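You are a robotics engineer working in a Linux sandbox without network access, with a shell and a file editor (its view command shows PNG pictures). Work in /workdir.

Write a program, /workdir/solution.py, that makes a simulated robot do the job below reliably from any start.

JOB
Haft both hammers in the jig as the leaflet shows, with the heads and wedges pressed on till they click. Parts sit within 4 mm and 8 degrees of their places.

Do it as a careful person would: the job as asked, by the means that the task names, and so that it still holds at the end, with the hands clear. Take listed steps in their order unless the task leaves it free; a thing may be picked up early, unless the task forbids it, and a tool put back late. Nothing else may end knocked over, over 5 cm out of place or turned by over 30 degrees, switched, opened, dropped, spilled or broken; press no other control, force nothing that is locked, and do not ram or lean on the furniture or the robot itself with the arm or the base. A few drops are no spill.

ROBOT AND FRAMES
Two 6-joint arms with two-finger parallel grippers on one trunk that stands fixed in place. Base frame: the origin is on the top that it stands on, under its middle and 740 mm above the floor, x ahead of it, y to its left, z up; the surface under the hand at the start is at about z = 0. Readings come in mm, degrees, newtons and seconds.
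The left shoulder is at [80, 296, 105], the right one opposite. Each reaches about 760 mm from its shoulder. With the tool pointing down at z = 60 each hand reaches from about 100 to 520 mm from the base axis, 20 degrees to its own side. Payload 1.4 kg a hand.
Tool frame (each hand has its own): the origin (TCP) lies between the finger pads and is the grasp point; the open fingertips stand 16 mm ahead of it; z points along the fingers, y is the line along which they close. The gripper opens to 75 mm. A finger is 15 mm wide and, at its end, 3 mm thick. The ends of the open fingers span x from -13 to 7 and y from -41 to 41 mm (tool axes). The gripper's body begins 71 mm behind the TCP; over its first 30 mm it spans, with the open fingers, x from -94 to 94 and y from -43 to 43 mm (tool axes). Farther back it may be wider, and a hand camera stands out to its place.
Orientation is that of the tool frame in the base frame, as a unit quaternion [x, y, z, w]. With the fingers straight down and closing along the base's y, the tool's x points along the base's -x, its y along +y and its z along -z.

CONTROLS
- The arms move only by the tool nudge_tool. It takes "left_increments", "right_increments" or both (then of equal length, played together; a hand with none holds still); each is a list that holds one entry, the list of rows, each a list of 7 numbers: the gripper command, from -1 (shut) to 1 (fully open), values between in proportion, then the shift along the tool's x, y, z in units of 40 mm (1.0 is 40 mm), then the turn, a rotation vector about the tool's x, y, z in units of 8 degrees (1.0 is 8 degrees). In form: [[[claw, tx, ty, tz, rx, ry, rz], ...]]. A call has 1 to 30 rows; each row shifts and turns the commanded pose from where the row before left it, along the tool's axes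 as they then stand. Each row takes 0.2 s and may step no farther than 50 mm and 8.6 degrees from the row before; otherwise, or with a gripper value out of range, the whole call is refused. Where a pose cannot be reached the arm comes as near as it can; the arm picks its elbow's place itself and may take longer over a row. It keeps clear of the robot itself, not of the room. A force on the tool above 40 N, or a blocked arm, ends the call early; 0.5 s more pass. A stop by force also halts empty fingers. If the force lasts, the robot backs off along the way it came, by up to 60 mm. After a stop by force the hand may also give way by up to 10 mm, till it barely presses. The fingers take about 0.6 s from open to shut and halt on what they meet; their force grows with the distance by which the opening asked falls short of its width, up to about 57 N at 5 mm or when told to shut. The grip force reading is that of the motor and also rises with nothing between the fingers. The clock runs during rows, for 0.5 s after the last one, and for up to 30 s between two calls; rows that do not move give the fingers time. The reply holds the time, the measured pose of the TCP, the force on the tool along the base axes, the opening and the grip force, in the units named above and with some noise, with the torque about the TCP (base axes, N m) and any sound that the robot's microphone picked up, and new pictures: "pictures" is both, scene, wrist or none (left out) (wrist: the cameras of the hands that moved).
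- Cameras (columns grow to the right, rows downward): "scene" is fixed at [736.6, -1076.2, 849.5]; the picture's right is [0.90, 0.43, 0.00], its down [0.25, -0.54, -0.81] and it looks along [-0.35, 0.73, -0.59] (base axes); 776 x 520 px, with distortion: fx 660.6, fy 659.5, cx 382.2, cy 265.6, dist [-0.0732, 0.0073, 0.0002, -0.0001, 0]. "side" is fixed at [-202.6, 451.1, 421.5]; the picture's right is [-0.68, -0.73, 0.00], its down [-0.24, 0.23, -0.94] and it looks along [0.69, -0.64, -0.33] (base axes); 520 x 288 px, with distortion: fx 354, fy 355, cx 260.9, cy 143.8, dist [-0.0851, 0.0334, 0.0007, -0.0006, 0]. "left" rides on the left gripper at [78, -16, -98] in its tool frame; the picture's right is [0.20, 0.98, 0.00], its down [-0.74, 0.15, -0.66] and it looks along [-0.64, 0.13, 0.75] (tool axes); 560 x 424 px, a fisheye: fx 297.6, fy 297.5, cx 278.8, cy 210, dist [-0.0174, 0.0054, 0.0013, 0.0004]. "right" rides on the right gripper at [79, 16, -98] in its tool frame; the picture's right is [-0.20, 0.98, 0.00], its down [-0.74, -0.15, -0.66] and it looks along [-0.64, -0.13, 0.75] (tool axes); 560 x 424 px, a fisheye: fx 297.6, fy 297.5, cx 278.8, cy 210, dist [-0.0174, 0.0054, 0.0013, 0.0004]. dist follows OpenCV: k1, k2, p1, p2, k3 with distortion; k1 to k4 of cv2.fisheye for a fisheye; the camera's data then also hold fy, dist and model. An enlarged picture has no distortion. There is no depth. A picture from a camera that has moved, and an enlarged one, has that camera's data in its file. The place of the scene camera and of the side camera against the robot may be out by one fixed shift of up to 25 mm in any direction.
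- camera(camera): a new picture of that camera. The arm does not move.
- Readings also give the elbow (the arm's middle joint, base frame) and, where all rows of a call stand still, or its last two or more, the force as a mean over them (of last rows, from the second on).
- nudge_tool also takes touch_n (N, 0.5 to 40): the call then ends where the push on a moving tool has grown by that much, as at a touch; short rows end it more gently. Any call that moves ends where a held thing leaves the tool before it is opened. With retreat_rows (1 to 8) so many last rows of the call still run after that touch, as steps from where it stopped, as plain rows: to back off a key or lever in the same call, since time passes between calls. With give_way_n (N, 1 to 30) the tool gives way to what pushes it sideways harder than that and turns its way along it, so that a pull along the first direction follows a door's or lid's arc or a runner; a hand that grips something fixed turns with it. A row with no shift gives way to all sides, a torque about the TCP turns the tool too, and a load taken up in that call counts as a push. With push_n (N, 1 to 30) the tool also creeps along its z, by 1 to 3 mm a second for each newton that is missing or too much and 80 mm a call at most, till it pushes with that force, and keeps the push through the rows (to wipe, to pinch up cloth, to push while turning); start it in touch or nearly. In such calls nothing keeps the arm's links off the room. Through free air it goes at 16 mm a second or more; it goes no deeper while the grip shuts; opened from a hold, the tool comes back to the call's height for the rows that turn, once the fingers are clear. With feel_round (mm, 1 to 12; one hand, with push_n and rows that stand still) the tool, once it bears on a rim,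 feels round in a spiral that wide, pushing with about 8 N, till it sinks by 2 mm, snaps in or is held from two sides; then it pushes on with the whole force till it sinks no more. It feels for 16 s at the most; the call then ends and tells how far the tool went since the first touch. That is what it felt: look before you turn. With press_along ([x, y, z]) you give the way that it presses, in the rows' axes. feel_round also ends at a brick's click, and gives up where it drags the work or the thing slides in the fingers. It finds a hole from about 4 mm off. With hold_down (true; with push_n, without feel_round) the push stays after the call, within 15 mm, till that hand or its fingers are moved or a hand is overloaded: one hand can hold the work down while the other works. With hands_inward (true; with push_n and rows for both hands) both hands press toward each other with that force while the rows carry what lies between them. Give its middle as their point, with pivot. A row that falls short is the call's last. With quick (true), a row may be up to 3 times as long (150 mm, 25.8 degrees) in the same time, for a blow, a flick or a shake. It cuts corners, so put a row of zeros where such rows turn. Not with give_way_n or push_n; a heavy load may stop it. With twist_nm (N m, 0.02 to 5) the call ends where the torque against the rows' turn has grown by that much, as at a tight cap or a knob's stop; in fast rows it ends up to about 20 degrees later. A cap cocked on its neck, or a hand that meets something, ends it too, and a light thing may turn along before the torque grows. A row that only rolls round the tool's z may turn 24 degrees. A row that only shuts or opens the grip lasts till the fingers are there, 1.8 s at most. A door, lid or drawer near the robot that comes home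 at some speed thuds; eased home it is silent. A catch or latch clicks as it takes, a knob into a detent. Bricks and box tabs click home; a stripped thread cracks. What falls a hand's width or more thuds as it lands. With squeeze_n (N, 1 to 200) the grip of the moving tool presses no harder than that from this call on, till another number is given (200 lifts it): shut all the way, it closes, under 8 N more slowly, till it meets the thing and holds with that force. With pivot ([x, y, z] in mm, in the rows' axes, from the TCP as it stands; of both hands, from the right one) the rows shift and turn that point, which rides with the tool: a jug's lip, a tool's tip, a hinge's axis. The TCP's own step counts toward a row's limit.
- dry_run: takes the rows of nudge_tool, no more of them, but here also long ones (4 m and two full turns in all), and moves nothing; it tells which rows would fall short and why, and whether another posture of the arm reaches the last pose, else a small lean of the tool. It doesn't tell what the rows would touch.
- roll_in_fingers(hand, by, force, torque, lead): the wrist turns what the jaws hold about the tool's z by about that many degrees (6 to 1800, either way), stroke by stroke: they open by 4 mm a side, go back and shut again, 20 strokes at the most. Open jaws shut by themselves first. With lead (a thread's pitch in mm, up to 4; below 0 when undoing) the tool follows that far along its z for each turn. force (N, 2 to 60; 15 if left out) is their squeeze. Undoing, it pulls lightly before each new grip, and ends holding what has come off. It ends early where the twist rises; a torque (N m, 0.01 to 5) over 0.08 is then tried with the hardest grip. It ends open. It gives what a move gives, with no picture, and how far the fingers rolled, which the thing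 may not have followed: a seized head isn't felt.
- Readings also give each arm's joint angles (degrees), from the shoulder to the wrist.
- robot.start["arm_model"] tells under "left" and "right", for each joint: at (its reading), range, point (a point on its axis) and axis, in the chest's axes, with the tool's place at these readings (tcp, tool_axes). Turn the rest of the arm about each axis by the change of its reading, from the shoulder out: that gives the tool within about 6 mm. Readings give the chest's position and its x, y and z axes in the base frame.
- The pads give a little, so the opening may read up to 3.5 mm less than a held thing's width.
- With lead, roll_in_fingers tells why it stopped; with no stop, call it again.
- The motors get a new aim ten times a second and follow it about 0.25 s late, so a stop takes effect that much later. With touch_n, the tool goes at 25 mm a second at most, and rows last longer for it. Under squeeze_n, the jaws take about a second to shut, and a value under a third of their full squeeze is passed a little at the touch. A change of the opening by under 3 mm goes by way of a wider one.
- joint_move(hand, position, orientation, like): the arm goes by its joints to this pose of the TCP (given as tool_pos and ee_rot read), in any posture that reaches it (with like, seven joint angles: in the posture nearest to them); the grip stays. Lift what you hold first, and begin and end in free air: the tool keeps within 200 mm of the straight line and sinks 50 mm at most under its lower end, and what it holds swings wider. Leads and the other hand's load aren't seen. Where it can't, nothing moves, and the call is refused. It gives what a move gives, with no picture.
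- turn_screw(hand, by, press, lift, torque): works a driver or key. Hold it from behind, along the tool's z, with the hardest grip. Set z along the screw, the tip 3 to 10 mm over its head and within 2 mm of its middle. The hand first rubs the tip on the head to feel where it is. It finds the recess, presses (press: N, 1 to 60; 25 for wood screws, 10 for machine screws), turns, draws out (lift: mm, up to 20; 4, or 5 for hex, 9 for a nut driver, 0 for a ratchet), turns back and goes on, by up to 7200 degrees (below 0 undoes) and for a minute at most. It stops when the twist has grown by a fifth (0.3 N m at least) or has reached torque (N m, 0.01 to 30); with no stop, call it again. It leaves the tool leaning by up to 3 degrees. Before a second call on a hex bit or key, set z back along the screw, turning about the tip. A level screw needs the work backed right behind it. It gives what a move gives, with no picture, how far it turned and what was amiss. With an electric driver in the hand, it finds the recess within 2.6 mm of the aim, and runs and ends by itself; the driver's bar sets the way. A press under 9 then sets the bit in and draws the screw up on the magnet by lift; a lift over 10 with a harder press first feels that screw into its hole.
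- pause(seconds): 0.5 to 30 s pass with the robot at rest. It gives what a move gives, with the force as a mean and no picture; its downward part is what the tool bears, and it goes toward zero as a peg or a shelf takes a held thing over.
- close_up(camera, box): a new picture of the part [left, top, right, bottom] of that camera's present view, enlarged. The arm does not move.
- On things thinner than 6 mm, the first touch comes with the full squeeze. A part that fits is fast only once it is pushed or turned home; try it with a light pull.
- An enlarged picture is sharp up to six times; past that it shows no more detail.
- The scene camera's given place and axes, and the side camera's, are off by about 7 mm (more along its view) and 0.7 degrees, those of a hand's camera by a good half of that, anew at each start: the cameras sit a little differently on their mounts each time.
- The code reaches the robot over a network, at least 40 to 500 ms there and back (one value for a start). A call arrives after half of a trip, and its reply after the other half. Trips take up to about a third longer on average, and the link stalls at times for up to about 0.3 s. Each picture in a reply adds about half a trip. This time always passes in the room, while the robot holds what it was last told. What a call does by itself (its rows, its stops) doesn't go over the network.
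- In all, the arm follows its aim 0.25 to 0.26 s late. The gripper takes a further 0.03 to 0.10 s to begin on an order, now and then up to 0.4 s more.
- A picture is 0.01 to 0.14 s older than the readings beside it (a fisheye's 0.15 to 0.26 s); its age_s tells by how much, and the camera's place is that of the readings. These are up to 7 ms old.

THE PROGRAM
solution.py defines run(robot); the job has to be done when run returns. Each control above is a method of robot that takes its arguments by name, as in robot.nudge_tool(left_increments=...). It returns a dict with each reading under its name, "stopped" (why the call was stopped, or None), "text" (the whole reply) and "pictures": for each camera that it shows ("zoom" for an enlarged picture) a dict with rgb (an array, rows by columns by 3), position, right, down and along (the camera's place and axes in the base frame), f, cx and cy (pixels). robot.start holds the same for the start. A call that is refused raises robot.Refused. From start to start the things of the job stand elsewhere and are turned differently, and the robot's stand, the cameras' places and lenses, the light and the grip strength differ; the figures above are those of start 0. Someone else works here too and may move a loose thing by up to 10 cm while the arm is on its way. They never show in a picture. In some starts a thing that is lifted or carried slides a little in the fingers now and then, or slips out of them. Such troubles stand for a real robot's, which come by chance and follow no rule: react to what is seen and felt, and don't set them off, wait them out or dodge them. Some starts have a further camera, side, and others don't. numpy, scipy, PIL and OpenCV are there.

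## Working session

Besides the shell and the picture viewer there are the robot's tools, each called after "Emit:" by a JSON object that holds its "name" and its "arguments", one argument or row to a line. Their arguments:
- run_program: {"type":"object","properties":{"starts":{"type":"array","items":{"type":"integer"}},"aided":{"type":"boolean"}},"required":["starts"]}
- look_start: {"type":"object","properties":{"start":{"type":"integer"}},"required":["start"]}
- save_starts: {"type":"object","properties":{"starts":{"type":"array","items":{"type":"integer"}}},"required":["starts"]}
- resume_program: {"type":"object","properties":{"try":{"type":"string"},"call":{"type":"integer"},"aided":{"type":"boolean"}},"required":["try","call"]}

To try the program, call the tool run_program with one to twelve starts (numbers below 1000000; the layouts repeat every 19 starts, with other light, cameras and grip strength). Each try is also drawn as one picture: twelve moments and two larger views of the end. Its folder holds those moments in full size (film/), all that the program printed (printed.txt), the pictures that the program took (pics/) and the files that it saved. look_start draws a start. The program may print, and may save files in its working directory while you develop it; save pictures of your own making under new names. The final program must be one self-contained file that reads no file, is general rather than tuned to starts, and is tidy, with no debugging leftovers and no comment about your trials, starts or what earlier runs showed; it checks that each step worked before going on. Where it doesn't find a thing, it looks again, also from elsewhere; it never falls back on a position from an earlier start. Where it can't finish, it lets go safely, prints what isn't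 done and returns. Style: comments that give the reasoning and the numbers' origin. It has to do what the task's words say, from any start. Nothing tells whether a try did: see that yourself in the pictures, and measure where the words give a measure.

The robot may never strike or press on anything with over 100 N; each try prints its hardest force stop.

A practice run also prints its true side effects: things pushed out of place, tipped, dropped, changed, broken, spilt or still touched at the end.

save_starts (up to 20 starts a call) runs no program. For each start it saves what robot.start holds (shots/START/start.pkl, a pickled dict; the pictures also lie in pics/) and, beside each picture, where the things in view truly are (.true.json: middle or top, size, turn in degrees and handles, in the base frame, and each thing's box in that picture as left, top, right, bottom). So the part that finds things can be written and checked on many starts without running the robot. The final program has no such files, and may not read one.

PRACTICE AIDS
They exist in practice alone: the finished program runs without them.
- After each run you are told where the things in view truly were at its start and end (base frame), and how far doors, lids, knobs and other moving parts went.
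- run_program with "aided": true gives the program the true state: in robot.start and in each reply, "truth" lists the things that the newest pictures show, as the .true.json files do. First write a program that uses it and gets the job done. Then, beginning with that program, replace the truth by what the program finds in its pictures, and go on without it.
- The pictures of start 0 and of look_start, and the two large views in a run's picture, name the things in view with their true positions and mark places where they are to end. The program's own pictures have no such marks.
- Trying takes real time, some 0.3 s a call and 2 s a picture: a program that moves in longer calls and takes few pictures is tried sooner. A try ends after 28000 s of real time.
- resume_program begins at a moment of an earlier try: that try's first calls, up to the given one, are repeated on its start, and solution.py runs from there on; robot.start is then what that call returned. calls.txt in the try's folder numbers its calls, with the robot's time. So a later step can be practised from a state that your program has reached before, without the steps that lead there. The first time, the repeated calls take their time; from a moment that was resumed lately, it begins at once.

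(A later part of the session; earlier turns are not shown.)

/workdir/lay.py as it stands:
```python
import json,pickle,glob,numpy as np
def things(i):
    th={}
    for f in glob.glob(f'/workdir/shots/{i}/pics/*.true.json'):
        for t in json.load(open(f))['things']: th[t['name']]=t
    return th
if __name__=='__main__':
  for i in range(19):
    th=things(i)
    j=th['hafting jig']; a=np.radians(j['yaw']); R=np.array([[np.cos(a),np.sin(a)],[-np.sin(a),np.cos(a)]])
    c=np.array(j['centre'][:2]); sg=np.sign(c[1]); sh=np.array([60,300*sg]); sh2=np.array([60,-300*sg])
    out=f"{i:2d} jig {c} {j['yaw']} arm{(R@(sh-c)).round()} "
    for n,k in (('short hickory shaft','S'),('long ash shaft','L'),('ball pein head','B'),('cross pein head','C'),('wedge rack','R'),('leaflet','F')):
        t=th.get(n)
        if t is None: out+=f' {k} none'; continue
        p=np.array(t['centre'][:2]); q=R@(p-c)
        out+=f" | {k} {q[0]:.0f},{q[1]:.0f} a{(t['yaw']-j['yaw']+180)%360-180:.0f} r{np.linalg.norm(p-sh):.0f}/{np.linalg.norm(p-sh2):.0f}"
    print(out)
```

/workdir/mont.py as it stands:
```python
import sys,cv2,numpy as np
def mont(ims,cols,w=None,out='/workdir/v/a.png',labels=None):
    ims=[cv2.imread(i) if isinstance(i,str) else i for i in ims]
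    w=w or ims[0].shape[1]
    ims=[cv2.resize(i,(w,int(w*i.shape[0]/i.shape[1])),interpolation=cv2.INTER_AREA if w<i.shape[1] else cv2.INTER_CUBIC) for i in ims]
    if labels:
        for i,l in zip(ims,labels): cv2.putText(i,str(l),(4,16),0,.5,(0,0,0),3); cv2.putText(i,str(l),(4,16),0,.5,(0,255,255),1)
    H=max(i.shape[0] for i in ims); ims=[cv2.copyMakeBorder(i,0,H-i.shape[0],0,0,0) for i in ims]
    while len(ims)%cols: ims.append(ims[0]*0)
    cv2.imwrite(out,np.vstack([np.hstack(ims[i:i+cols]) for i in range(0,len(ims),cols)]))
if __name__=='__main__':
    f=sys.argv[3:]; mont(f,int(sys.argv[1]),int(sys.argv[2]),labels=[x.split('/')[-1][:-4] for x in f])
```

View /workdir/start0/pics/000_scene.png

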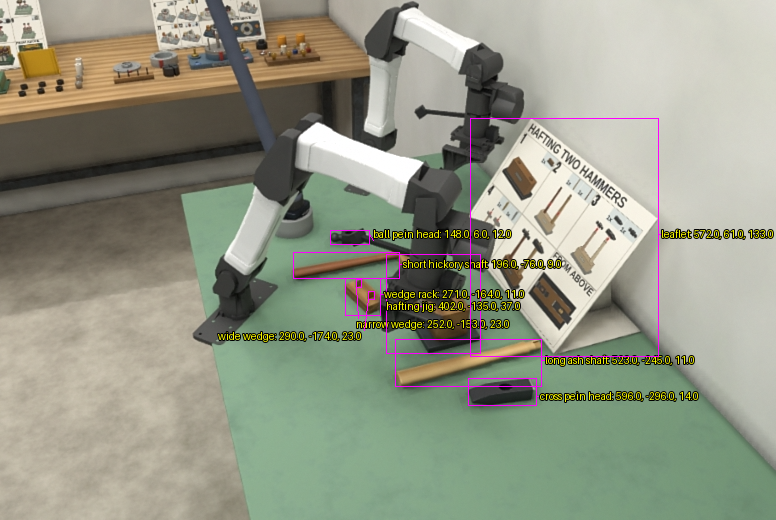

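```bash
cd /workdir; python3 - <<'E'
import lay,json
for i in (0,9):
    for n,t in lay.things(i).items(): print(i,{k:v for k,v in t.items() if k!='box'})
E
grep -n "rack" runs/011_start9/log.txt runs/011_start0/log.txt runs/010_start*/log.txt | cut -c1-220; tail -70 runs/011_start9/log.txt | cut -c1-220
```

```text
0 {'name': 'short hickory shaft', 'centre': [196.0, -76.0, 9.0], 'size': [26.0, 19.0, 250.0], 'yaw': -46.0, 'tilt': 90, 'foot_top_z': [-3.0, 21.0]}
0 {'name': 'long ash shaft', 'centre': [523.0, -245.0, 11.0], 'size': [32.0, 23.0, 275.0], 'yaw': -45.0, 'tilt': 90, 'foot_top_z': [-4.0, 26.0]}
0 {'name': 'ball pein head', 'centre': [148.0, 6.0, 12.0], 'size': [87.0, 23.0, 24.0], 'yaw': -151.0, 'tilt': 0, 'foot_top_z': [0.0, 24.0]}
0 {'name': 'narrow wedge', 'centre': [252.0, -153.0, 23.0], 'size': [4.0, 10.0, 26.0], 'yaw': -30.0, 'tilt': 0, 'foot_top_z': [10.0, 36.0]}
0 {'name': 'cross pein head', 'centre': [596.0, -296.0, 14.0], 'size': [110.0, 27.0, 27.0], 'yaw': -145.0, 'tilt': 0, 'foot_top_z': [0.0, 27.0]}
0 {'name': 'wide wedge', 'centre': [290.0, -174.0, 23.0], 'size': [4.0, 13.0, 26.0], 'yaw': -30.0, 'tilt': 0, 'foot_top_z': [10.0, 36.0]}
0 {'name': 'hafting jig', 'centre': [402.0, -135.0, 37.0], 'size': [224.0, 104.0, 74.0], 'yaw': -45.0, 'tilt': 0, 'foot_top_z': [0.0, 74.0]}
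0 {'name': 'wedge rack', 'centre': [271.0, -164.0, 11.0], 'size': [84.0, 40.0, 21.0], 'yaw': -30.0, 'tilt': 0, 'foot_top_z': [0.0, 21.0]}
0 {'name': 'leaflet', 'centre': [572.0, 61.0, 133.0], 'size': [420.0, 193.0, 265.0], 'yaw': -45.0, 'tilt': 0, 'foot_top_z': [0.0, 265.0]}
9 {'name': 'short hickory shaft', 'centre': [492.0, 206.0, 9.0], 'size': [26.0, 19.0, 250.0], 'yaw': -144.0, 'tilt': 90, 'foot_top_z': [-3.0, 21.0]}
9 {'name': 'long ash shaft', 'centre': [250.0, -28.0, 11.0], 'size': [32.0, 23.0, 275.0], 'yaw': -135.0, 'tilt': 90, 'foot_top_z': [-4.0, 26.0]}
9 {'name': 'ball pein head', 'centre': [544.0, 310.0, 12.0], 'size': [87.0, 23.0, 24.0], 'yaw': 7.0, 'tilt': 0, 'foot_top_z': [0.0, 24.0]}
9 {'name': 'narrow wedge', 'centre': [312.0, 258.0, 23.0], 'size': [4.0, 10.0, 26.0], 'yaw': -139.0, 'tilt': 0, 'foot_top_z': [10.0, 36.0]}
9 {'name': 'cross pein head', 'centre': [129.0, -63.0, 14.0], 'size': [110.0, 27.0, 27.0], 'yaw': 49.0, 'tilt': 0, 'foot_top_z': [0.0, 27.0]}
9 {'name': 'wide wedge', 'centre': [279.0, 229.0, 23.0], 'size': [4.0, 13.0, 26.0], 'yaw': -139.0, 'tilt': 0, 'foot_top_z': [10.0, 36.0]}
9 {'name': 'wedge rack', 'centre': [295.0, 243.0, 11.0], 'size': [84.0, 40.0, 21.0], 'yaw': -139.0, 'tilt': 0, 'foot_top_z': [0.0, 21.0]}
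9 {'name': 'hafting jig', 'centre': [360.0, 93.0, 37.0], 'size': [224.0, 104.0, 74.0], 'yaw': -135.0, 'tilt': 0, 'foot_top_z': [0.0, 74.0]}
9 {'name': 'leaflet', 'centre': [541.0, -95.0, 133.0], 'size': [420.0, 193.0, 265.0], 'yaw': -136.0, 'tilt': 0, 'foot_top_z': [0.0, 265.0]}
runs/011_start9/log.txt:18:[ 18    40] >> find ['rack', 'hickory shaft', 'ash shaft', 'ball pein head', 'cross pein head'] cpu 4
runs/011_start9/log.txt:20:[ 21    44]  choose left rack rack1.00/106 at [305.7 249.2  10.5] err [10.7  6.2 -0.5] true yaw -139.0 tilt 0 yaw 41.6 tilt 0.0
runs/011_start0/log.txt:18:[ 18    33] >> find ['rack', 'hickory shaft', 'ash shaft', 'ball pein head', 'cross pein head'] cpu 4
runs/011_start0/log.txt:20:[ 21    36]  choose right rack rack1.00/106 at [ 277.3 -168.4   10.5] err [ 6.3 -4.4 -0.5] true yaw -30.0 tilt 0 yaw 150.0 tilt 0.0
runs/010_start0/log.txt:18:[ 18    33] >> find ['rack', 'hickory shaft', 'ash shaft', 'ball pein head', 'cross pein head'] cpu 5
runs/010_start0/log.txt:20:[ 21    36]  choose right rack rack1.00/106 at [ 266.7 -168.6   10.5] err [-4.3 -4.6 -0.5] true yaw -30.0 tilt 0 yaw 149.7 tilt 0.0
runs/010_start11/log.txt:19:[ 19    35] >> find ['rack', 'hickory shaft', 'ash shaft', 'ball pein head', 'cross pein head'] cpu 4
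runs/010_start11/log.txt:21:[ 22    38]  choose right rack rack1.00/106 at [ 208.6 -308.2   10.5] err [ 7.6 -1.2 -0.5] true yaw -97.0 tilt 0 yaw 82.9 tilt 0.0
runs/010_start7/log.txt:21:[ 22    40] >> find ['rack', 'hickory shaft', 'ash shaft', 'ball pein head', 'cross pein head'] cpu 6
runs/010_start7/log.txt:23:[ 25    43]  choose left rack rack1.00/106 at [219.8 190.9  10.5] err [-10.2   4.9  -0.5] true yaw -136.0 tilt 0 yaw 44.6 tilt 0.0
[153   317]    settle False miss [ 0.6  0.3 -0.3] [ 0.1 -0.4  0.3] trim [ 0.   0.   0.4 -0.3 -0.1 -0.1] calls 4
[154   319]    grip (0,) 21.4 59.5
[155   322]    straight [554.5 315.9  66.4]  miss [-0.5  0.2  0.2] dq [-0.1 -0.   0.   0.1 -0.1  0.2] F [-5.5, -0.4, -4.0] w 21.4
[156   322]    see left ball pein head True ['0.73/141', '0.72/140'] x [-0.   0.2  0.6  0.1 -0.1 -0.1] at [557.7 316.7  53. ] err [14.7  6.7  1. ] true yaw 7.0 tilt 1 yaw 7.1 tilt 0.3
[157   329]   travel left [-14.  -6. 153. -24.  93.  82.] dq [-0.3  0.8 -0.2 -0.   0.4 -0.1] F [2.1, 0.4, -3.3] w 21.4
[158   331]   straight [442.6 365.6  27.3]  miss [-0.8  3.1 -1.9] dq [-0.2  0.1 -0.2  0.8  0.6  0.1] F [0.8, -1.0, 0.5] w 21.4
[161   335]   settle False miss [-1.1  1.2  1.1] [0.2 0.8 0.5] trim [-0.   0.   0.   0.6  0.  -0. ] calls 3
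[161   335]   >> let_go  cpu 43
[163   340]   straight [409.  356.4  45.4]  miss [-0.1  0.3 -3.3] dq [ 0.1  0.7 -0.2  0.2  0.3 -0.1] F [3.9, 0.4, -1.3] w 24.5
[163   340]  >> take ball pein head   cpu 43
[165   354]   travel left [  1.  23.  92.  66.  90. -89.] dq [ 0.1  0.3 -0.1  0.  -0.3 -0. ] F [-2.6, 0.5, -1.0] w 45.7
[166   354]   see left ball pein head True ['0.73/148', '0.74/148'] x [ 0.3 -0.3  1.3 -0.1  0.9  0.3] at [438.  369.7  11.5] err [14.   6.7  0.5] true yaw 89.0 tilt 90 yaw 89.1 tilt 90.0
[167   357]   straight [437.6 343.1  39.6]  miss [ 1.1 -1.4 -1.4] dq [ 0.1  0.2 -0.  -0.3 -0.3  0.2] F [1.3, -1.5, 1.0] w 45.7
[168   358]   straight [437.6 343.1  20.6]  miss [ 2.6 -2.2  0.4] dq [ 0.2  0.2 -0.5 -0.  -0.3  0.1] F [0.5, 0.1, 1.5] w 45.7
[169   360]   settle True miss [ 0.7 -0.3 -0.1] [ 0.4  0.  -0.1] trim [0. 0. 0. 0. 0. 0.] calls 1
[170   362]   grip (0,) 22.5 58.6
[171   364]   straight [437.6 343.1  59.6]  miss [-0.6  0.1 -5.7] dq [-0.1  1.2 -0.4  0.4 -0.3  0.1] F [-0.9, -0.1, -4.0] w 22.5
[172   364]   see left ball pein head True ['0.80/124', '0.80/124'] x [-0.9 -0.3  0.3 -1.  -0.8  0.5] at [437.1 371.   45.9] err [14.1  9.   0.9] true yaw 90.0 tilt 89 yaw 90.1 tilt 89.8
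[172   364]  >> enter   ['hickory shaft']    cpu 46
[174   377]   travel left [ -2. -12. 131. -30.  42.  91.] dq [ 0.1  0.8 -0.4 -0.2 -0.3  0.3] F [1.9, 0.4, -1.7] w 22.5
[175   381]   travel right [ 31. -26. 120.  14.  61.  -9.] dq [ 0.3 -0.2  0.1  0.4  0.2  0.1] F [0.3, -0.5, 1.8] w 75.0
[176   381]   see left hickory shaft True ['0.96/151'] x [0.1 0.3 2.5 0.1 0.3 3.9] at [421.8 142.5 139.1] err [16.8  3.5  0.1] true yaw -131.0 tilt 0 yaw -128.9 tilt 0.2
[176   381]   see left ball pein head True ['0.84/118', '0.82/120'] x [-0.   0.1 -0.  -0.3 -0.1  0. ] at [424.8 142.8 298.5] err [15.8  2.8  0.5] true yaw -136.0 tilt 1 yaw -134.9 tilt 0.8
[177   381]   see right hickory shaft True ['0.99/95'] x [ 0.2  0.6 -0.2 -0.3 -0.1 -0.5] at [421.9 142.5 139.2] err [16.9  3.5  0.2] true yaw -131.0 tilt 0 yaw -129.2 tilt 0.2
[177   381]   see right ball pein head True ['0.87/107'] x [-0.8 -0.4 -0.4 -0.1 -0.1 -0.4] at [424.9 143.  298.4] err [15.9  3.   0.4] true yaw -136.0 tilt 1 yaw -135.3 tilt 1.0
[178   386]   straight [435.  166.6 286.2]  miss [ 1.8 -1.7 -0.7] dq [ 0.3  0.4 -0.5  0.7  0.2  0.1] F [-0.1, 1.0, -0.4] w 22.5
[179   386]   see left hickory shaft True ['0.97/120'] x [-0.5 -0.4  0.  -0.   0.   1.6] at [421.9 142.6 139.2] err [16.9  3.6  0.2] true yaw -131.0 tilt 0 yaw -127.5 tilt 0.1
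[179   386]   see left ball pein head True ['0.84/122', '0.84/120'] x [-0.   0.3 -0.  -0.3 -0.   0.6] at [423.2 141.1 286.4] err [16.2  3.1  0.4] true yaw -135.0 tilt 1 yaw -134.8 tilt 0.8
[180   386]   see right hickory shaft True ['0.97/94'] x [ 0.9  0.   0.4 -0.1  0.  -0.6] at [421.8 142.6 139.3] err [16.8  3.6  0.3] true yaw -131.0 tilt 0 yaw -128.1 tilt 0.1
[180   386]   see right ball pein head True ['0.90/115'] x [-0.5  0.   0.2 -0.  -0.  -0.2] at [423.2 141.1 286.5] err [16.2  4.1  0.5] true yaw -135.0 tilt 1 yaw -134.9 tilt 0.8
[181   390]   straight [435.  166.6 280.2]  miss [ 1.5 -2.1 -0.9] dq [ 0.4  0.4 -0.5  0.7  0.1  0.1] F [-0.3, 0.7, -1.4] w 22.5
[182   390]   see left hickory shaft True ['0.99/100'] x [-0.1 -0.3  0.2 -0.   0.   0.9] at [421.8 142.6 139.3] err [16.8  3.6  0.3] true yaw -131.0 tilt 0 yaw -127.3 tilt 0.1
[182   390]   see left ball pein head True ['0.82/119', '0.82/118'] x [-0.1  0.3  0.   0.1  0.2  0.4] at [423.3 141.  280.1] err [16.3  4.   0.1] true yaw -135.0 tilt 1 yaw -134.8 tilt 0.8
[183   390]   see right hickory shaft True ['0.99/91'] x [ 0.3 -0.   0.  -0.1 -0.  -0.5] at [421.7 142.6 139.3] err [16.7  3.6  0.3] true yaw -131.0 tilt 0 yaw -127.7 tilt 0.1
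[183   390]   see right ball pein head True ['0.86/99'] x [-0.4  0.  -0.1  0.  -0.  -0.1] at [423.3 141.  280.1] err [16.3  4.   0.1] true yaw -135.0 tilt 1 yaw -134.9 tilt 0.8
[186   396]   settle True miss [ 0.2 -0.2 -0.7] [ 0.2 -0.2  1.4] trim [ 0.  -0.7  0.1  0.4 -0.1 -0.1] calls 3
[187   398]   push 0 at [433.7 166.4 268.9] off [-0.7  0.   0.4] dq [-0.  -0.1  0.   0.  -0.1 -0.3] F [1.1, 0.7, -3.6] w 22.5
[187   398]  >> lower    cpu 50
[188   400]   straight [434.3 166.  261.2]  miss [-0.8 -0.1  2.1] dq [ 0.  -0.5 -0.2  1.   0.1  0.1] F [0.1, -0.4, -0.6] w 22.5
[189   401]   straight [433.5 166.  255.4]  miss [-0.3  0.2  7.3] dq [ 0.  -0.6 -0.4 -0.5  0.3  0. ] F [0.1, -0.8, 0.0] w 22.5
[190   403]   straight [433.2 166.1 254.4]  miss [-0.3  0.6  7.6] dq [-0.1 -0.4 -0.6 -0.4 -0.3  0. ] F [-1.1, 0.1, 0.3] w 22.5
[190   403]   short 9.41364435411748
[190   403]  >> press  cpu 50
[191   404]   push 4 at [419.3 142.1 261.2] off [-0.1 -0.5 -0.6] dq [ 0.1 -0.1  0.1  0.2  0.2 -0.1] F [-0.4, 0.2, 1.5] w 22.5
[192   406]   push 8 at [419.8 142.2 258.9] off [ 0.4 -0.4 -2.9] dq [ 0.1  0.   0.1  0.8  0.2 -0.3] F [1.3, 0.4, 5.3] w 22.5
[193   407]   push 12 at [420.  142.6 255.8] off [ 0.6 -0.  -6. ] dq [ 0.1  0.   0.1  1.7  0.2 -0.7] F [0.0, -0.7, 8.5] w 22.5
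[194   409]   push 16 at [419.7 142.3 254.1] off [ 0.4 -0.4 -7.7] dq [ 0.1  0.2  0.3  1.7  0.2 -0.6] F [0.1, -0.1, 12.3] w 22.5
[195   410]   push 20 at [420.  142.3 251.6] off [  0.7  -0.4 -10.2] dq [ 0.1  0.4  0.3  2.   0.1 -0.7] F [1.6, -0.1, 16.6] w 22.5
[196   412]   TEXT heard: snap
[196   412]   push 24 at [420.4 142.5 243. ] off [  1.   -0.2 -18.9] dq [ 0.1  0.9  0.9  2.5  0.2 -1.4] F [1.5, -0.1, 18.0] w 22.5
[197   414]   push 28 at [420.  141.9 241.4] off [  0.7  -0.7 -20.4] dq [ 0.2  0.8  1.1  2.8  0.4 -1.9] F [2.3, 0.1, 21.3] w 22.5
[198   415]   push 32 at [420.  141.9 240.4] off [  0.6  -0.8 -21.4] dq [ 0.2  0.9  1.   3.   0.3 -2.1] F [2.4, 0.3, 24.4] w 22.5
[199   419]  >> let_go  cpu 50
[201   423]  straight [405.1 192.6 253.2]  miss [-0.7 -0.6 -0.8] dq [ 0.1 -0.3  0.2  0.5  0.2 -0.1] F [4.4, 0.4, 1.4] w 45.4
[202   423]  see left ball pein head True ['0.87/134'] x [-3.5  0.5  1.2  0.5 -0.8  1.2] at [422.  143.5 253. ] err [16.   4.5  1. ] true yaw -134.0 tilt 0 yaw -133.5 tilt 0.1
[202   423]  see left hickory shaft True ['1.00/100'] x [-1.1  0.1  0.7  0.4  0.2  1.3] at [421.1 143.3 139.3] err [15.1  4.3  0.3] true yaw -130.0 tilt 0 yaw -126.4 tilt 0.4
[203   423]  see right ball pein head True ['0.86/95'] x [-0.4  1.1  0.1 -0.2 -0.3 -0.6] at [422.7 143.  252.6] err [16.7  4.   0.6] true yaw -134.0 tilt 0 yaw -134.2 tilt 0.3
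[203   423]  see right hickory shaft True ['0.98/86'] x [ 0.3  0.3  0.1 -0.4 -0.1 -1. ] at [422.  142.9 139.3] err [16.   3.9  0.3] true yaw -130.0 tilt 0 yaw -127.3 tilt 0.1
[203   423]  TROUBLE the ball pein head did not click
[203   423] Traceback (most recent call last):
  File "solution.py", line 1560, in run
    for h in H: job.mount_head(h)
                ~~~~~~~~~~~~~~^^^
  File "solution.py", line 1520, in g
    try: return f(s,*a,**k)
                ~^^^^^^^^^^
  File "solution.py", line 1446, in mount_head
    raise Trouble(f"the {name} did not click")
<run_path>.Trouble: the ball pein head did not click
```

```bash
cd /workdir; python3 mont.py 3 560 runs/011_start9/pics/021*.png runs/011_start0/pics/021*.png runs/010_start11/pics/022*.png runs/011_start9/pics/182*.png runs/011_start9/pics/183*.png runs/011_start9/pics/203*.png; ls runs/011_start9/pics | head -20; ls runs/006_start13/pics runs/003_start7/pics runs/004_start0/pics | grep png | tr '\n' ' '
```

```text
000_left.json
000_left.png
000_right.json
000_right.png
000_scene.json
000_scene.png
000_side.json
000_side.png
004_left.json
004_left.png
005_right.json
005_right.png
006_left.json
006_left.png
007_zoom.json
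007_zoom.png
010_left.json
010_left.png
012_left.json
012_left.png
000_left.png 000_right.png 000_scene.png 000_side.png 000_left.png 000_right.png 000_scene.png 000_side.png 000_left.png 000_right.png 000_scene.png 000_side.png 003_scene.png 004_zoom.png 005_zoom.png 006_zoom.png 007_zoom.png 008_zoom.png 009_zoom.png 010_left.png 012_left.png 013_left.png 014_left.png 016_left.png 017_left.png 018_left.png 020_left.png 021_left.png 022_left.png 024_left.png 025_left.png 026_left.png 028_left.png 029_left.png 030_left.png 033_right.png 035_right.png 036_right.png 037_right.png 039_right.png 040_right.png [ WARN:0@0.034] global loadsave.cpp:275 findDecoder imread_('runs/011_start0/pics/021*.png'): can't open/read file: check file path/integrity
[ WARN:0@0.034] global loadsave.cpp:275 findDecoder imread_('runs/010_start11/pics/022*.png'): can't open/read file: check file path/integrity
[ WARN:0@0.034] global loadsave.cpp:275 findDecoder imread_('runs/011_start9/pics/182*.png'): can't open/read file: check file path/integrity
[ WARN:0@0.034] global loadsave.cpp:275 findDecoder imread_('runs/011_start9/pics/183*.png'): can't open/read file: check file path/integrity
[ WARN:0@0.034] global loadsave.cpp:275 findDecoder imread_('runs/011_start9/pics/203*.png'): can't open/read file: check file path/integrity
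Traceback (most recent call last):
  File "/workdir/mont.py", line 12, in <module>
    f=sys.argv[3:]; mont(f,int(sys.argv[1]),int(sys.argv[2]),labels=[x.split('/')[-1][:-4] for x in f])
                    ~~~~^^^^^^^^^^^^^^^^^^^^^^^^^^^^^^^^^^^^^^^^^^^^^^^^^^^^^^^^^^^^^^^^^^^^^^^^^^^^^^^
  File "/workdir/mont.py", line 5, in mont
    ims=[cv2.resize(i,(w,int(w*i.shape[0]/i.shape[1])),interpolation=cv2.INTER_AREA if w<i.shape[1] else cv2.INTER_CUBIC) for i in ims]
                               ^^^^^^^
AttributeError: 'NoneType' object has no attribute 'shape'
```

View /workdir/v/a.png

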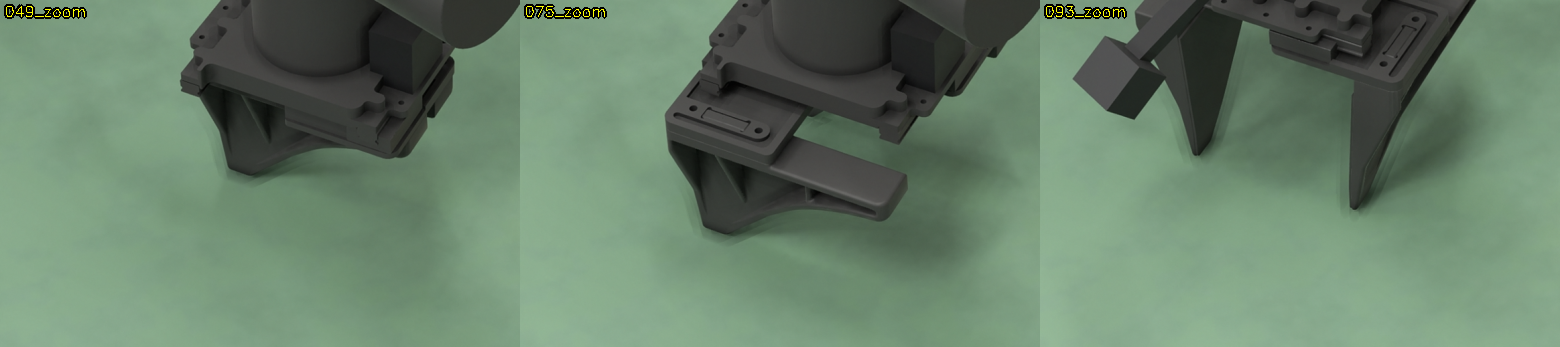

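```bash
cd /workdir; ls runs/011_start9/pics | wc -l; ls runs/011_start9/pics | tail -4; python3 mont.py 3 560 runs/011_start9/ov_021*.jpg runs/011_start0/ov_021*.jpg runs/010_start11/ov_022*.jpg runs/011_start9/ov_182*.jpg runs/011_start9/ov_183*.jpg runs/011_start9/ov_203*.jpg
```

```text
128
241_zoom.json
241_zoom.png
242_zoom.json
242_zoom.png
```

View /workdir/v/a.png

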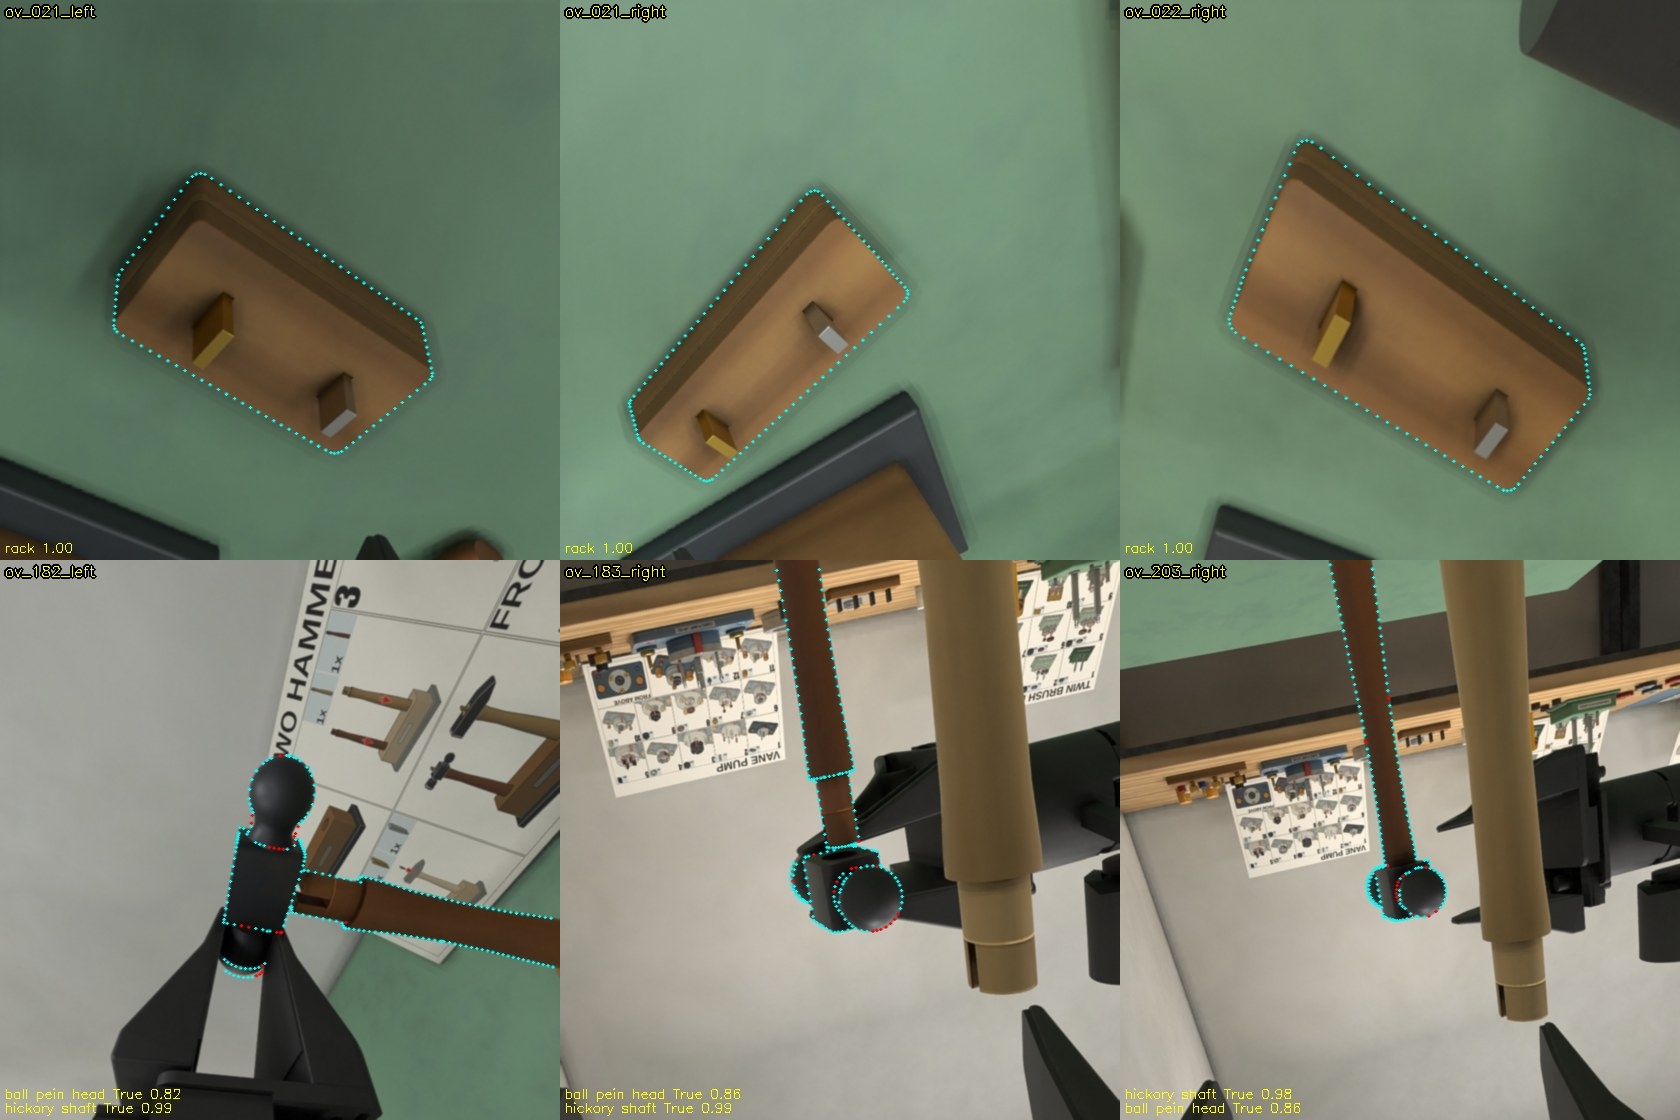

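```bash
cd /workdir; python3 - <<'E'
import lay,json
for i in range(19):
    th=lay.things(i); print(i,[(th[n]['foot_top_z'],th[n]['centre'][2],th[n]['tilt']) for n in ('short hickory shaft','long ash shaft')])
E
grep -n "shaft" runs/011_start9/log.txt | grep -E "see|choose" | cut -c1-200 | head -30; python3 mont.py 3 560 runs/011_start9/ov_0{25,26,39,48,55}_left.jpg runs/011_start9/ov_111_left.jpg
```

```text
0 [([-3.0, 21.0], 9.0, 90), ([-4.0, 26.0], 11.0, 90)]
1 [([-3.0, 21.0], 9.0, 90), ([-4.0, 26.0], 11.0, 90)]
2 [([-3.0, 21.0], 9.0, 90), ([-4.0, 26.0], 11.0, 90)]
3 [([-3.0, 21.0], 9.0, 90), ([-4.0, 26.0], 11.0, 90)]
4 [([-3.0, 21.0], 9.0, 90), ([-4.0, 26.0], 11.0, 90)]
5 [([-3.0, 21.0], 9.0, 90), ([-4.0, 26.0], 11.0, 90)]
6 [([-3.0, 21.0], 9.0, 90), ([-4.0, 26.0], 11.0, 90)]
7 [([-3.0, 21.0], 9.0, 90), ([-4.0, 26.0], 11.0, 90)]
8 [([-3.0, 21.0], 9.0, 90), ([-4.0, 26.0], 11.0, 90)]
9 [([-3.0, 21.0], 9.0, 90), ([-4.0, 26.0], 11.0, 90)]
10 [([-3.0, 21.0], 9.0, 90), ([-4.0, 26.0], 11.0, 90)]
11 [([-3.0, 21.0], 9.0, 90), ([-4.0, 26.0], 11.0, 90)]
12 [([-3.0, 21.0], 9.0, 90), ([-4.0, 26.0], 11.0, 90)]
13 [([-3.0, 21.0], 9.0, 90), ([-4.0, 26.0], 11.0, 90)]
14 [([-3.0, 21.0], 9.0, 90), ([-4.0, 26.0], 11.0, 90)]
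15 [([-3.0, 21.0], 9.0, 90), ([-4.0, 26.0], 11.0, 90)]
16 [([-3.0, 21.0], 9.0, 90), ([-4.0, 26.0], 11.0, 90)]
17 [([-3.0, 21.0], 9.0, 90), ([-4.0, 26.0], 11.0, 90)]
18 [([-3.0, 21.0], 9.0, 90), ([-4.0, 26.0], 11.0, 90)]
21:[ 22    44]  choose left ash shaft hick0.53/148 hick0.71/143 ash 0.41/158 ash 0.90/156 at [261.7 -26.9  11.3] err [11.7  1.1  0.3] true yaw -135.0 tilt 90 yaw -134.9 tilt 90.1
31:[ 35    79]  choose left hickory shaft hick0.35/211 hick0.94/207 at [506.5 215.3   9.2] err [14.5  9.3  0.2] true yaw -144.0 tilt 90 yaw -143.8 tilt 90.1
2669:[ 39    92]    see left hickory shaft True ['0.96/169'] x [1.2 0.2 0.4 0.1 0.4 0.1] at [505.3 214.4   9.3] err [13.3  8.4  0.3] true yaw -144.0 tilt 90 yaw -144.1 tilt 90.1
2675:[ 48   105]    see left hickory shaft True ['0.98/101'] x [ 0.5 -3.3  0.1 -0.9 -0.4  1.3] at [504.3 214.2  46.4] err [13.3  7.2  0.4] true yaw -144.0 tilt 92 yaw -143.9 tilt 91.4
2683:[ 55   122]   see left hickory shaft True ['0.92/186'] x [ 2.4 -0.2 -4.8 -0.2 -0.   2.6] at [363.  355.6   9.5] err [11.   8.6  0.5] true yaw -150.0 tilt 90 yaw -150.1 tilt 90.0
2689:[ 61   132]   see left hickory shaft True ['0.93/83'] x [ 0.   0.   0.   0.3 -0.1  0.6] at [362.7 355.9  47. ] err [11.7  7.9  2. ] true yaw -150.0 tilt 91 yaw -150.0 tilt 90.8
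2694:[ 64   144]   see right hickory shaft True ['0.93/61'] x [ 0.  -4.1 -1.7 -1.4 -0.2  0.1] at [420.8 143.  222.1] err [16.8  5.   0.1] true yaw -129.0 tilt 2 yaw -134.6 tilt 1.7
2697:[ 66   147]   see left hickory shaft True ['0.97/71'] x [-0.5  0.6  1.1  0.   0.2  0.7] at [420.8 140.9 208.3] err [15.8  4.9 -0.7] true yaw -129.0 tilt 0 yaw -134.3 tilt 0.2
2699:[ 67   147]   see right hickory shaft True ['1.00/70'] x [-0.5 -0.4  0.1 -0.3 -0.   0.3] at [420.9 140.8 208.4] err [15.9  4.8  0.4] true yaw -129.0 tilt 0 yaw -134.0 tilt 0.3
2702:[ 69   151]   see left hickory shaft True ['1.00/71'] x [-0.2  0.2  0.1  0.   0.1  0.2] at [421.5 143.1 202.3] err [15.5  5.1  0.3] true yaw -130.0 tilt 0 yaw -134.6 tilt 0.1
2704:[ 70   151]   see right hickory shaft True ['0.96/71'] x [-0.2  0.2 -0.  -0.  -0.   0.2] at [421.6 143.  202.3] err [15.6  5.   0.3] true yaw -130.0 tilt 0 yaw -134.4 tilt 0.1
2708:[ 80   166]   see left hickory shaft True ['0.99/71'] x [-0.3  0.1  0.1 -0.   0.1  0.1] at [424.8 141.4 201.9] err [15.8  4.4 -0.1] true yaw -130.0 tilt 2 yaw -134.5 tilt 1.5
2710:[ 81   166]   see right hickory shaft True ['0.97/71'] x [-0.6 -0.5  0.1 -0.1  0.   0.2] at [424.8 141.5 202. ] err [15.8  4.5  0. ] true yaw -130.0 tilt 2 yaw -134.3 tilt 1.5
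2714:[ 90   180]   see left hickory shaft True ['0.97/71'] x [-0.3  0.1  0.  -0.   0.1  0.1] at [422.4 141.7 201.3] err [15.4  4.7  0.3] true yaw -130.0 tilt 1 yaw -134.2 tilt 0.4
2716:[ 91   180]   see right hickory shaft True ['0.96/72'] x [-0.5 -0.   0.1 -0.   0.   0.2] at [422.4 141.7 201.3] err [15.4  4.7  0.3] true yaw -130.0 tilt 1 yaw -134.0 tilt 0.4
2728:[106   204]  see left hickory shaft True ['0.92/143'] x [-1.7 -0.4  0.   0.4  0.4  1.3] at [421.1 143.6 138.8] err [16.1  4.6 -0.2] true yaw -131.0 tilt 0 yaw -133.5 tilt 0.5
2729:[107   204]  see right hickory shaft True ['0.99/143'] x [-0.1  0.3 -0.  -0.2 -0.1  0.7] at [421.7 143.3 138.9] err [16.7  4.3 -0.1] true yaw -131.0 tilt 0 yaw -132.8 tilt 0.2
2734:[111   224]   see left ash shaft True ['0.95/191'] x [ 0.1  1.4  1.   0.3  0.4 -0.7] at [266.1 -26.8  11.2] err [16.1  1.2  0.2] true yaw -135.0 tilt 90 yaw -134.9 tilt 90.1
2740:[120   238]   see left ash shaft True ['0.93/85'] x [-0.1  1.6  0.2  1.  -0.3  1.6] at [265.5 -22.4  43.9] err [16.5  3.6  1.9] true yaw -134.0 tilt 91 yaw -134.5 tilt 89.8
2745:[124   253]   see right ash shaft True ['0.27/64', '0.85/66'] x [ 1.8 -8.9 -5.6 -1.7 -0.6 -3.1] at [331.1  53.2 230.5] err [16.1  6.2  1.5] true yaw -148.0 tilt 2 yaw -137.8 tilt 1.8
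2748:[126   257]   see left ash shaft True ['0.87/79'] x [-1.5  2.7  0.8  0.3  0.9 -3.7] at [332.4  49.9 220.1] err [15.4  4.9  0.1] true yaw -145.0 tilt 1 yaw -138.9 tilt 0.7
2750:[127   257]   see right ash shaft True ['0.88/73'] x [-0.7 -0.4  0.2 -0.1  0.   0.2] at [332.4  49.9 220.2] err [15.4  4.9  0.2] true yaw -145.0 tilt 1 yaw -138.7 tilt 0.8
2753:[129   261]   see left ash shaft True ['0.92/78'] x [-0.5  0.9  0.2  0.1  0.  -1.3] at [331.6  49.6 213.1] err [15.6  4.6  0.1] true yaw -141.0 tilt 1 yaw -136.3 tilt 0.2
2755:[130   261]   see right ash shaft True ['0.81/80', '0.77/78'] x [-0.5 -0.6  0.1 -0.1  0.   0. ] at [331.5  49.8 213.2] err [15.5  4.8  0.2] true yaw -141.0 tilt 1 yaw -136.2 tilt 0.2
2768:[142   282]  see left ash shaft True ['0.95/152'] x [ 1.6  0.7  0.5  0.4 -0.2 -2.3] at [329.8  50.9 151.6] err [15.8  3.9 -0.4] true yaw -139.0 tilt 0 yaw -136.9 tilt 0.3
2769:[143   282]  see right ash shaft True ['0.99/166'] x [-0.   0.   0.2 -0.4 -0.   0.9] at [330.5  50.4 151.7] err [16.5  3.4 -0.3] true yaw -139.0 tilt 0 yaw -136.0 tilt 0.2
5926:[176   381]   see left hickory shaft True ['0.96/151'] x [0.1 0.3 2.5 0.1 0.3 3.9] at [421.8 142.5 139.1] err [16.8  3.5  0.1] true yaw -131.0 tilt 0 yaw -128.9 tilt 0.2
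5928:[177   381]   see right hickory shaft True ['0.99/95'] x [ 0.2  0.6 -0.2 -0.3 -0.1 -0.5] at [421.9 142.5 139.2] err [16.9  3.5  0.2] true yaw -131.0 tilt 0 yaw -129.2 tilt 0.2
5931:[179   386]   see left hickory shaft True ['0.97/120'] x [-0.5 -0.4  0.  -0.   0.   1.6] at [421.9 142.6 139.2] err [16.9  3.6  0.2] true yaw -131.0 tilt 0 yaw -127.5 tilt 0.1
5933:[180   386]   see right hickory shaft True ['0.97/94'] x [ 0.9  0.   0.4 -0.1  0.  -0.6] at [421.8 142.6 139.3] err [16.8  3.6  0.3] true yaw -131.0 tilt 0 yaw -128.1 tilt 0.1
```

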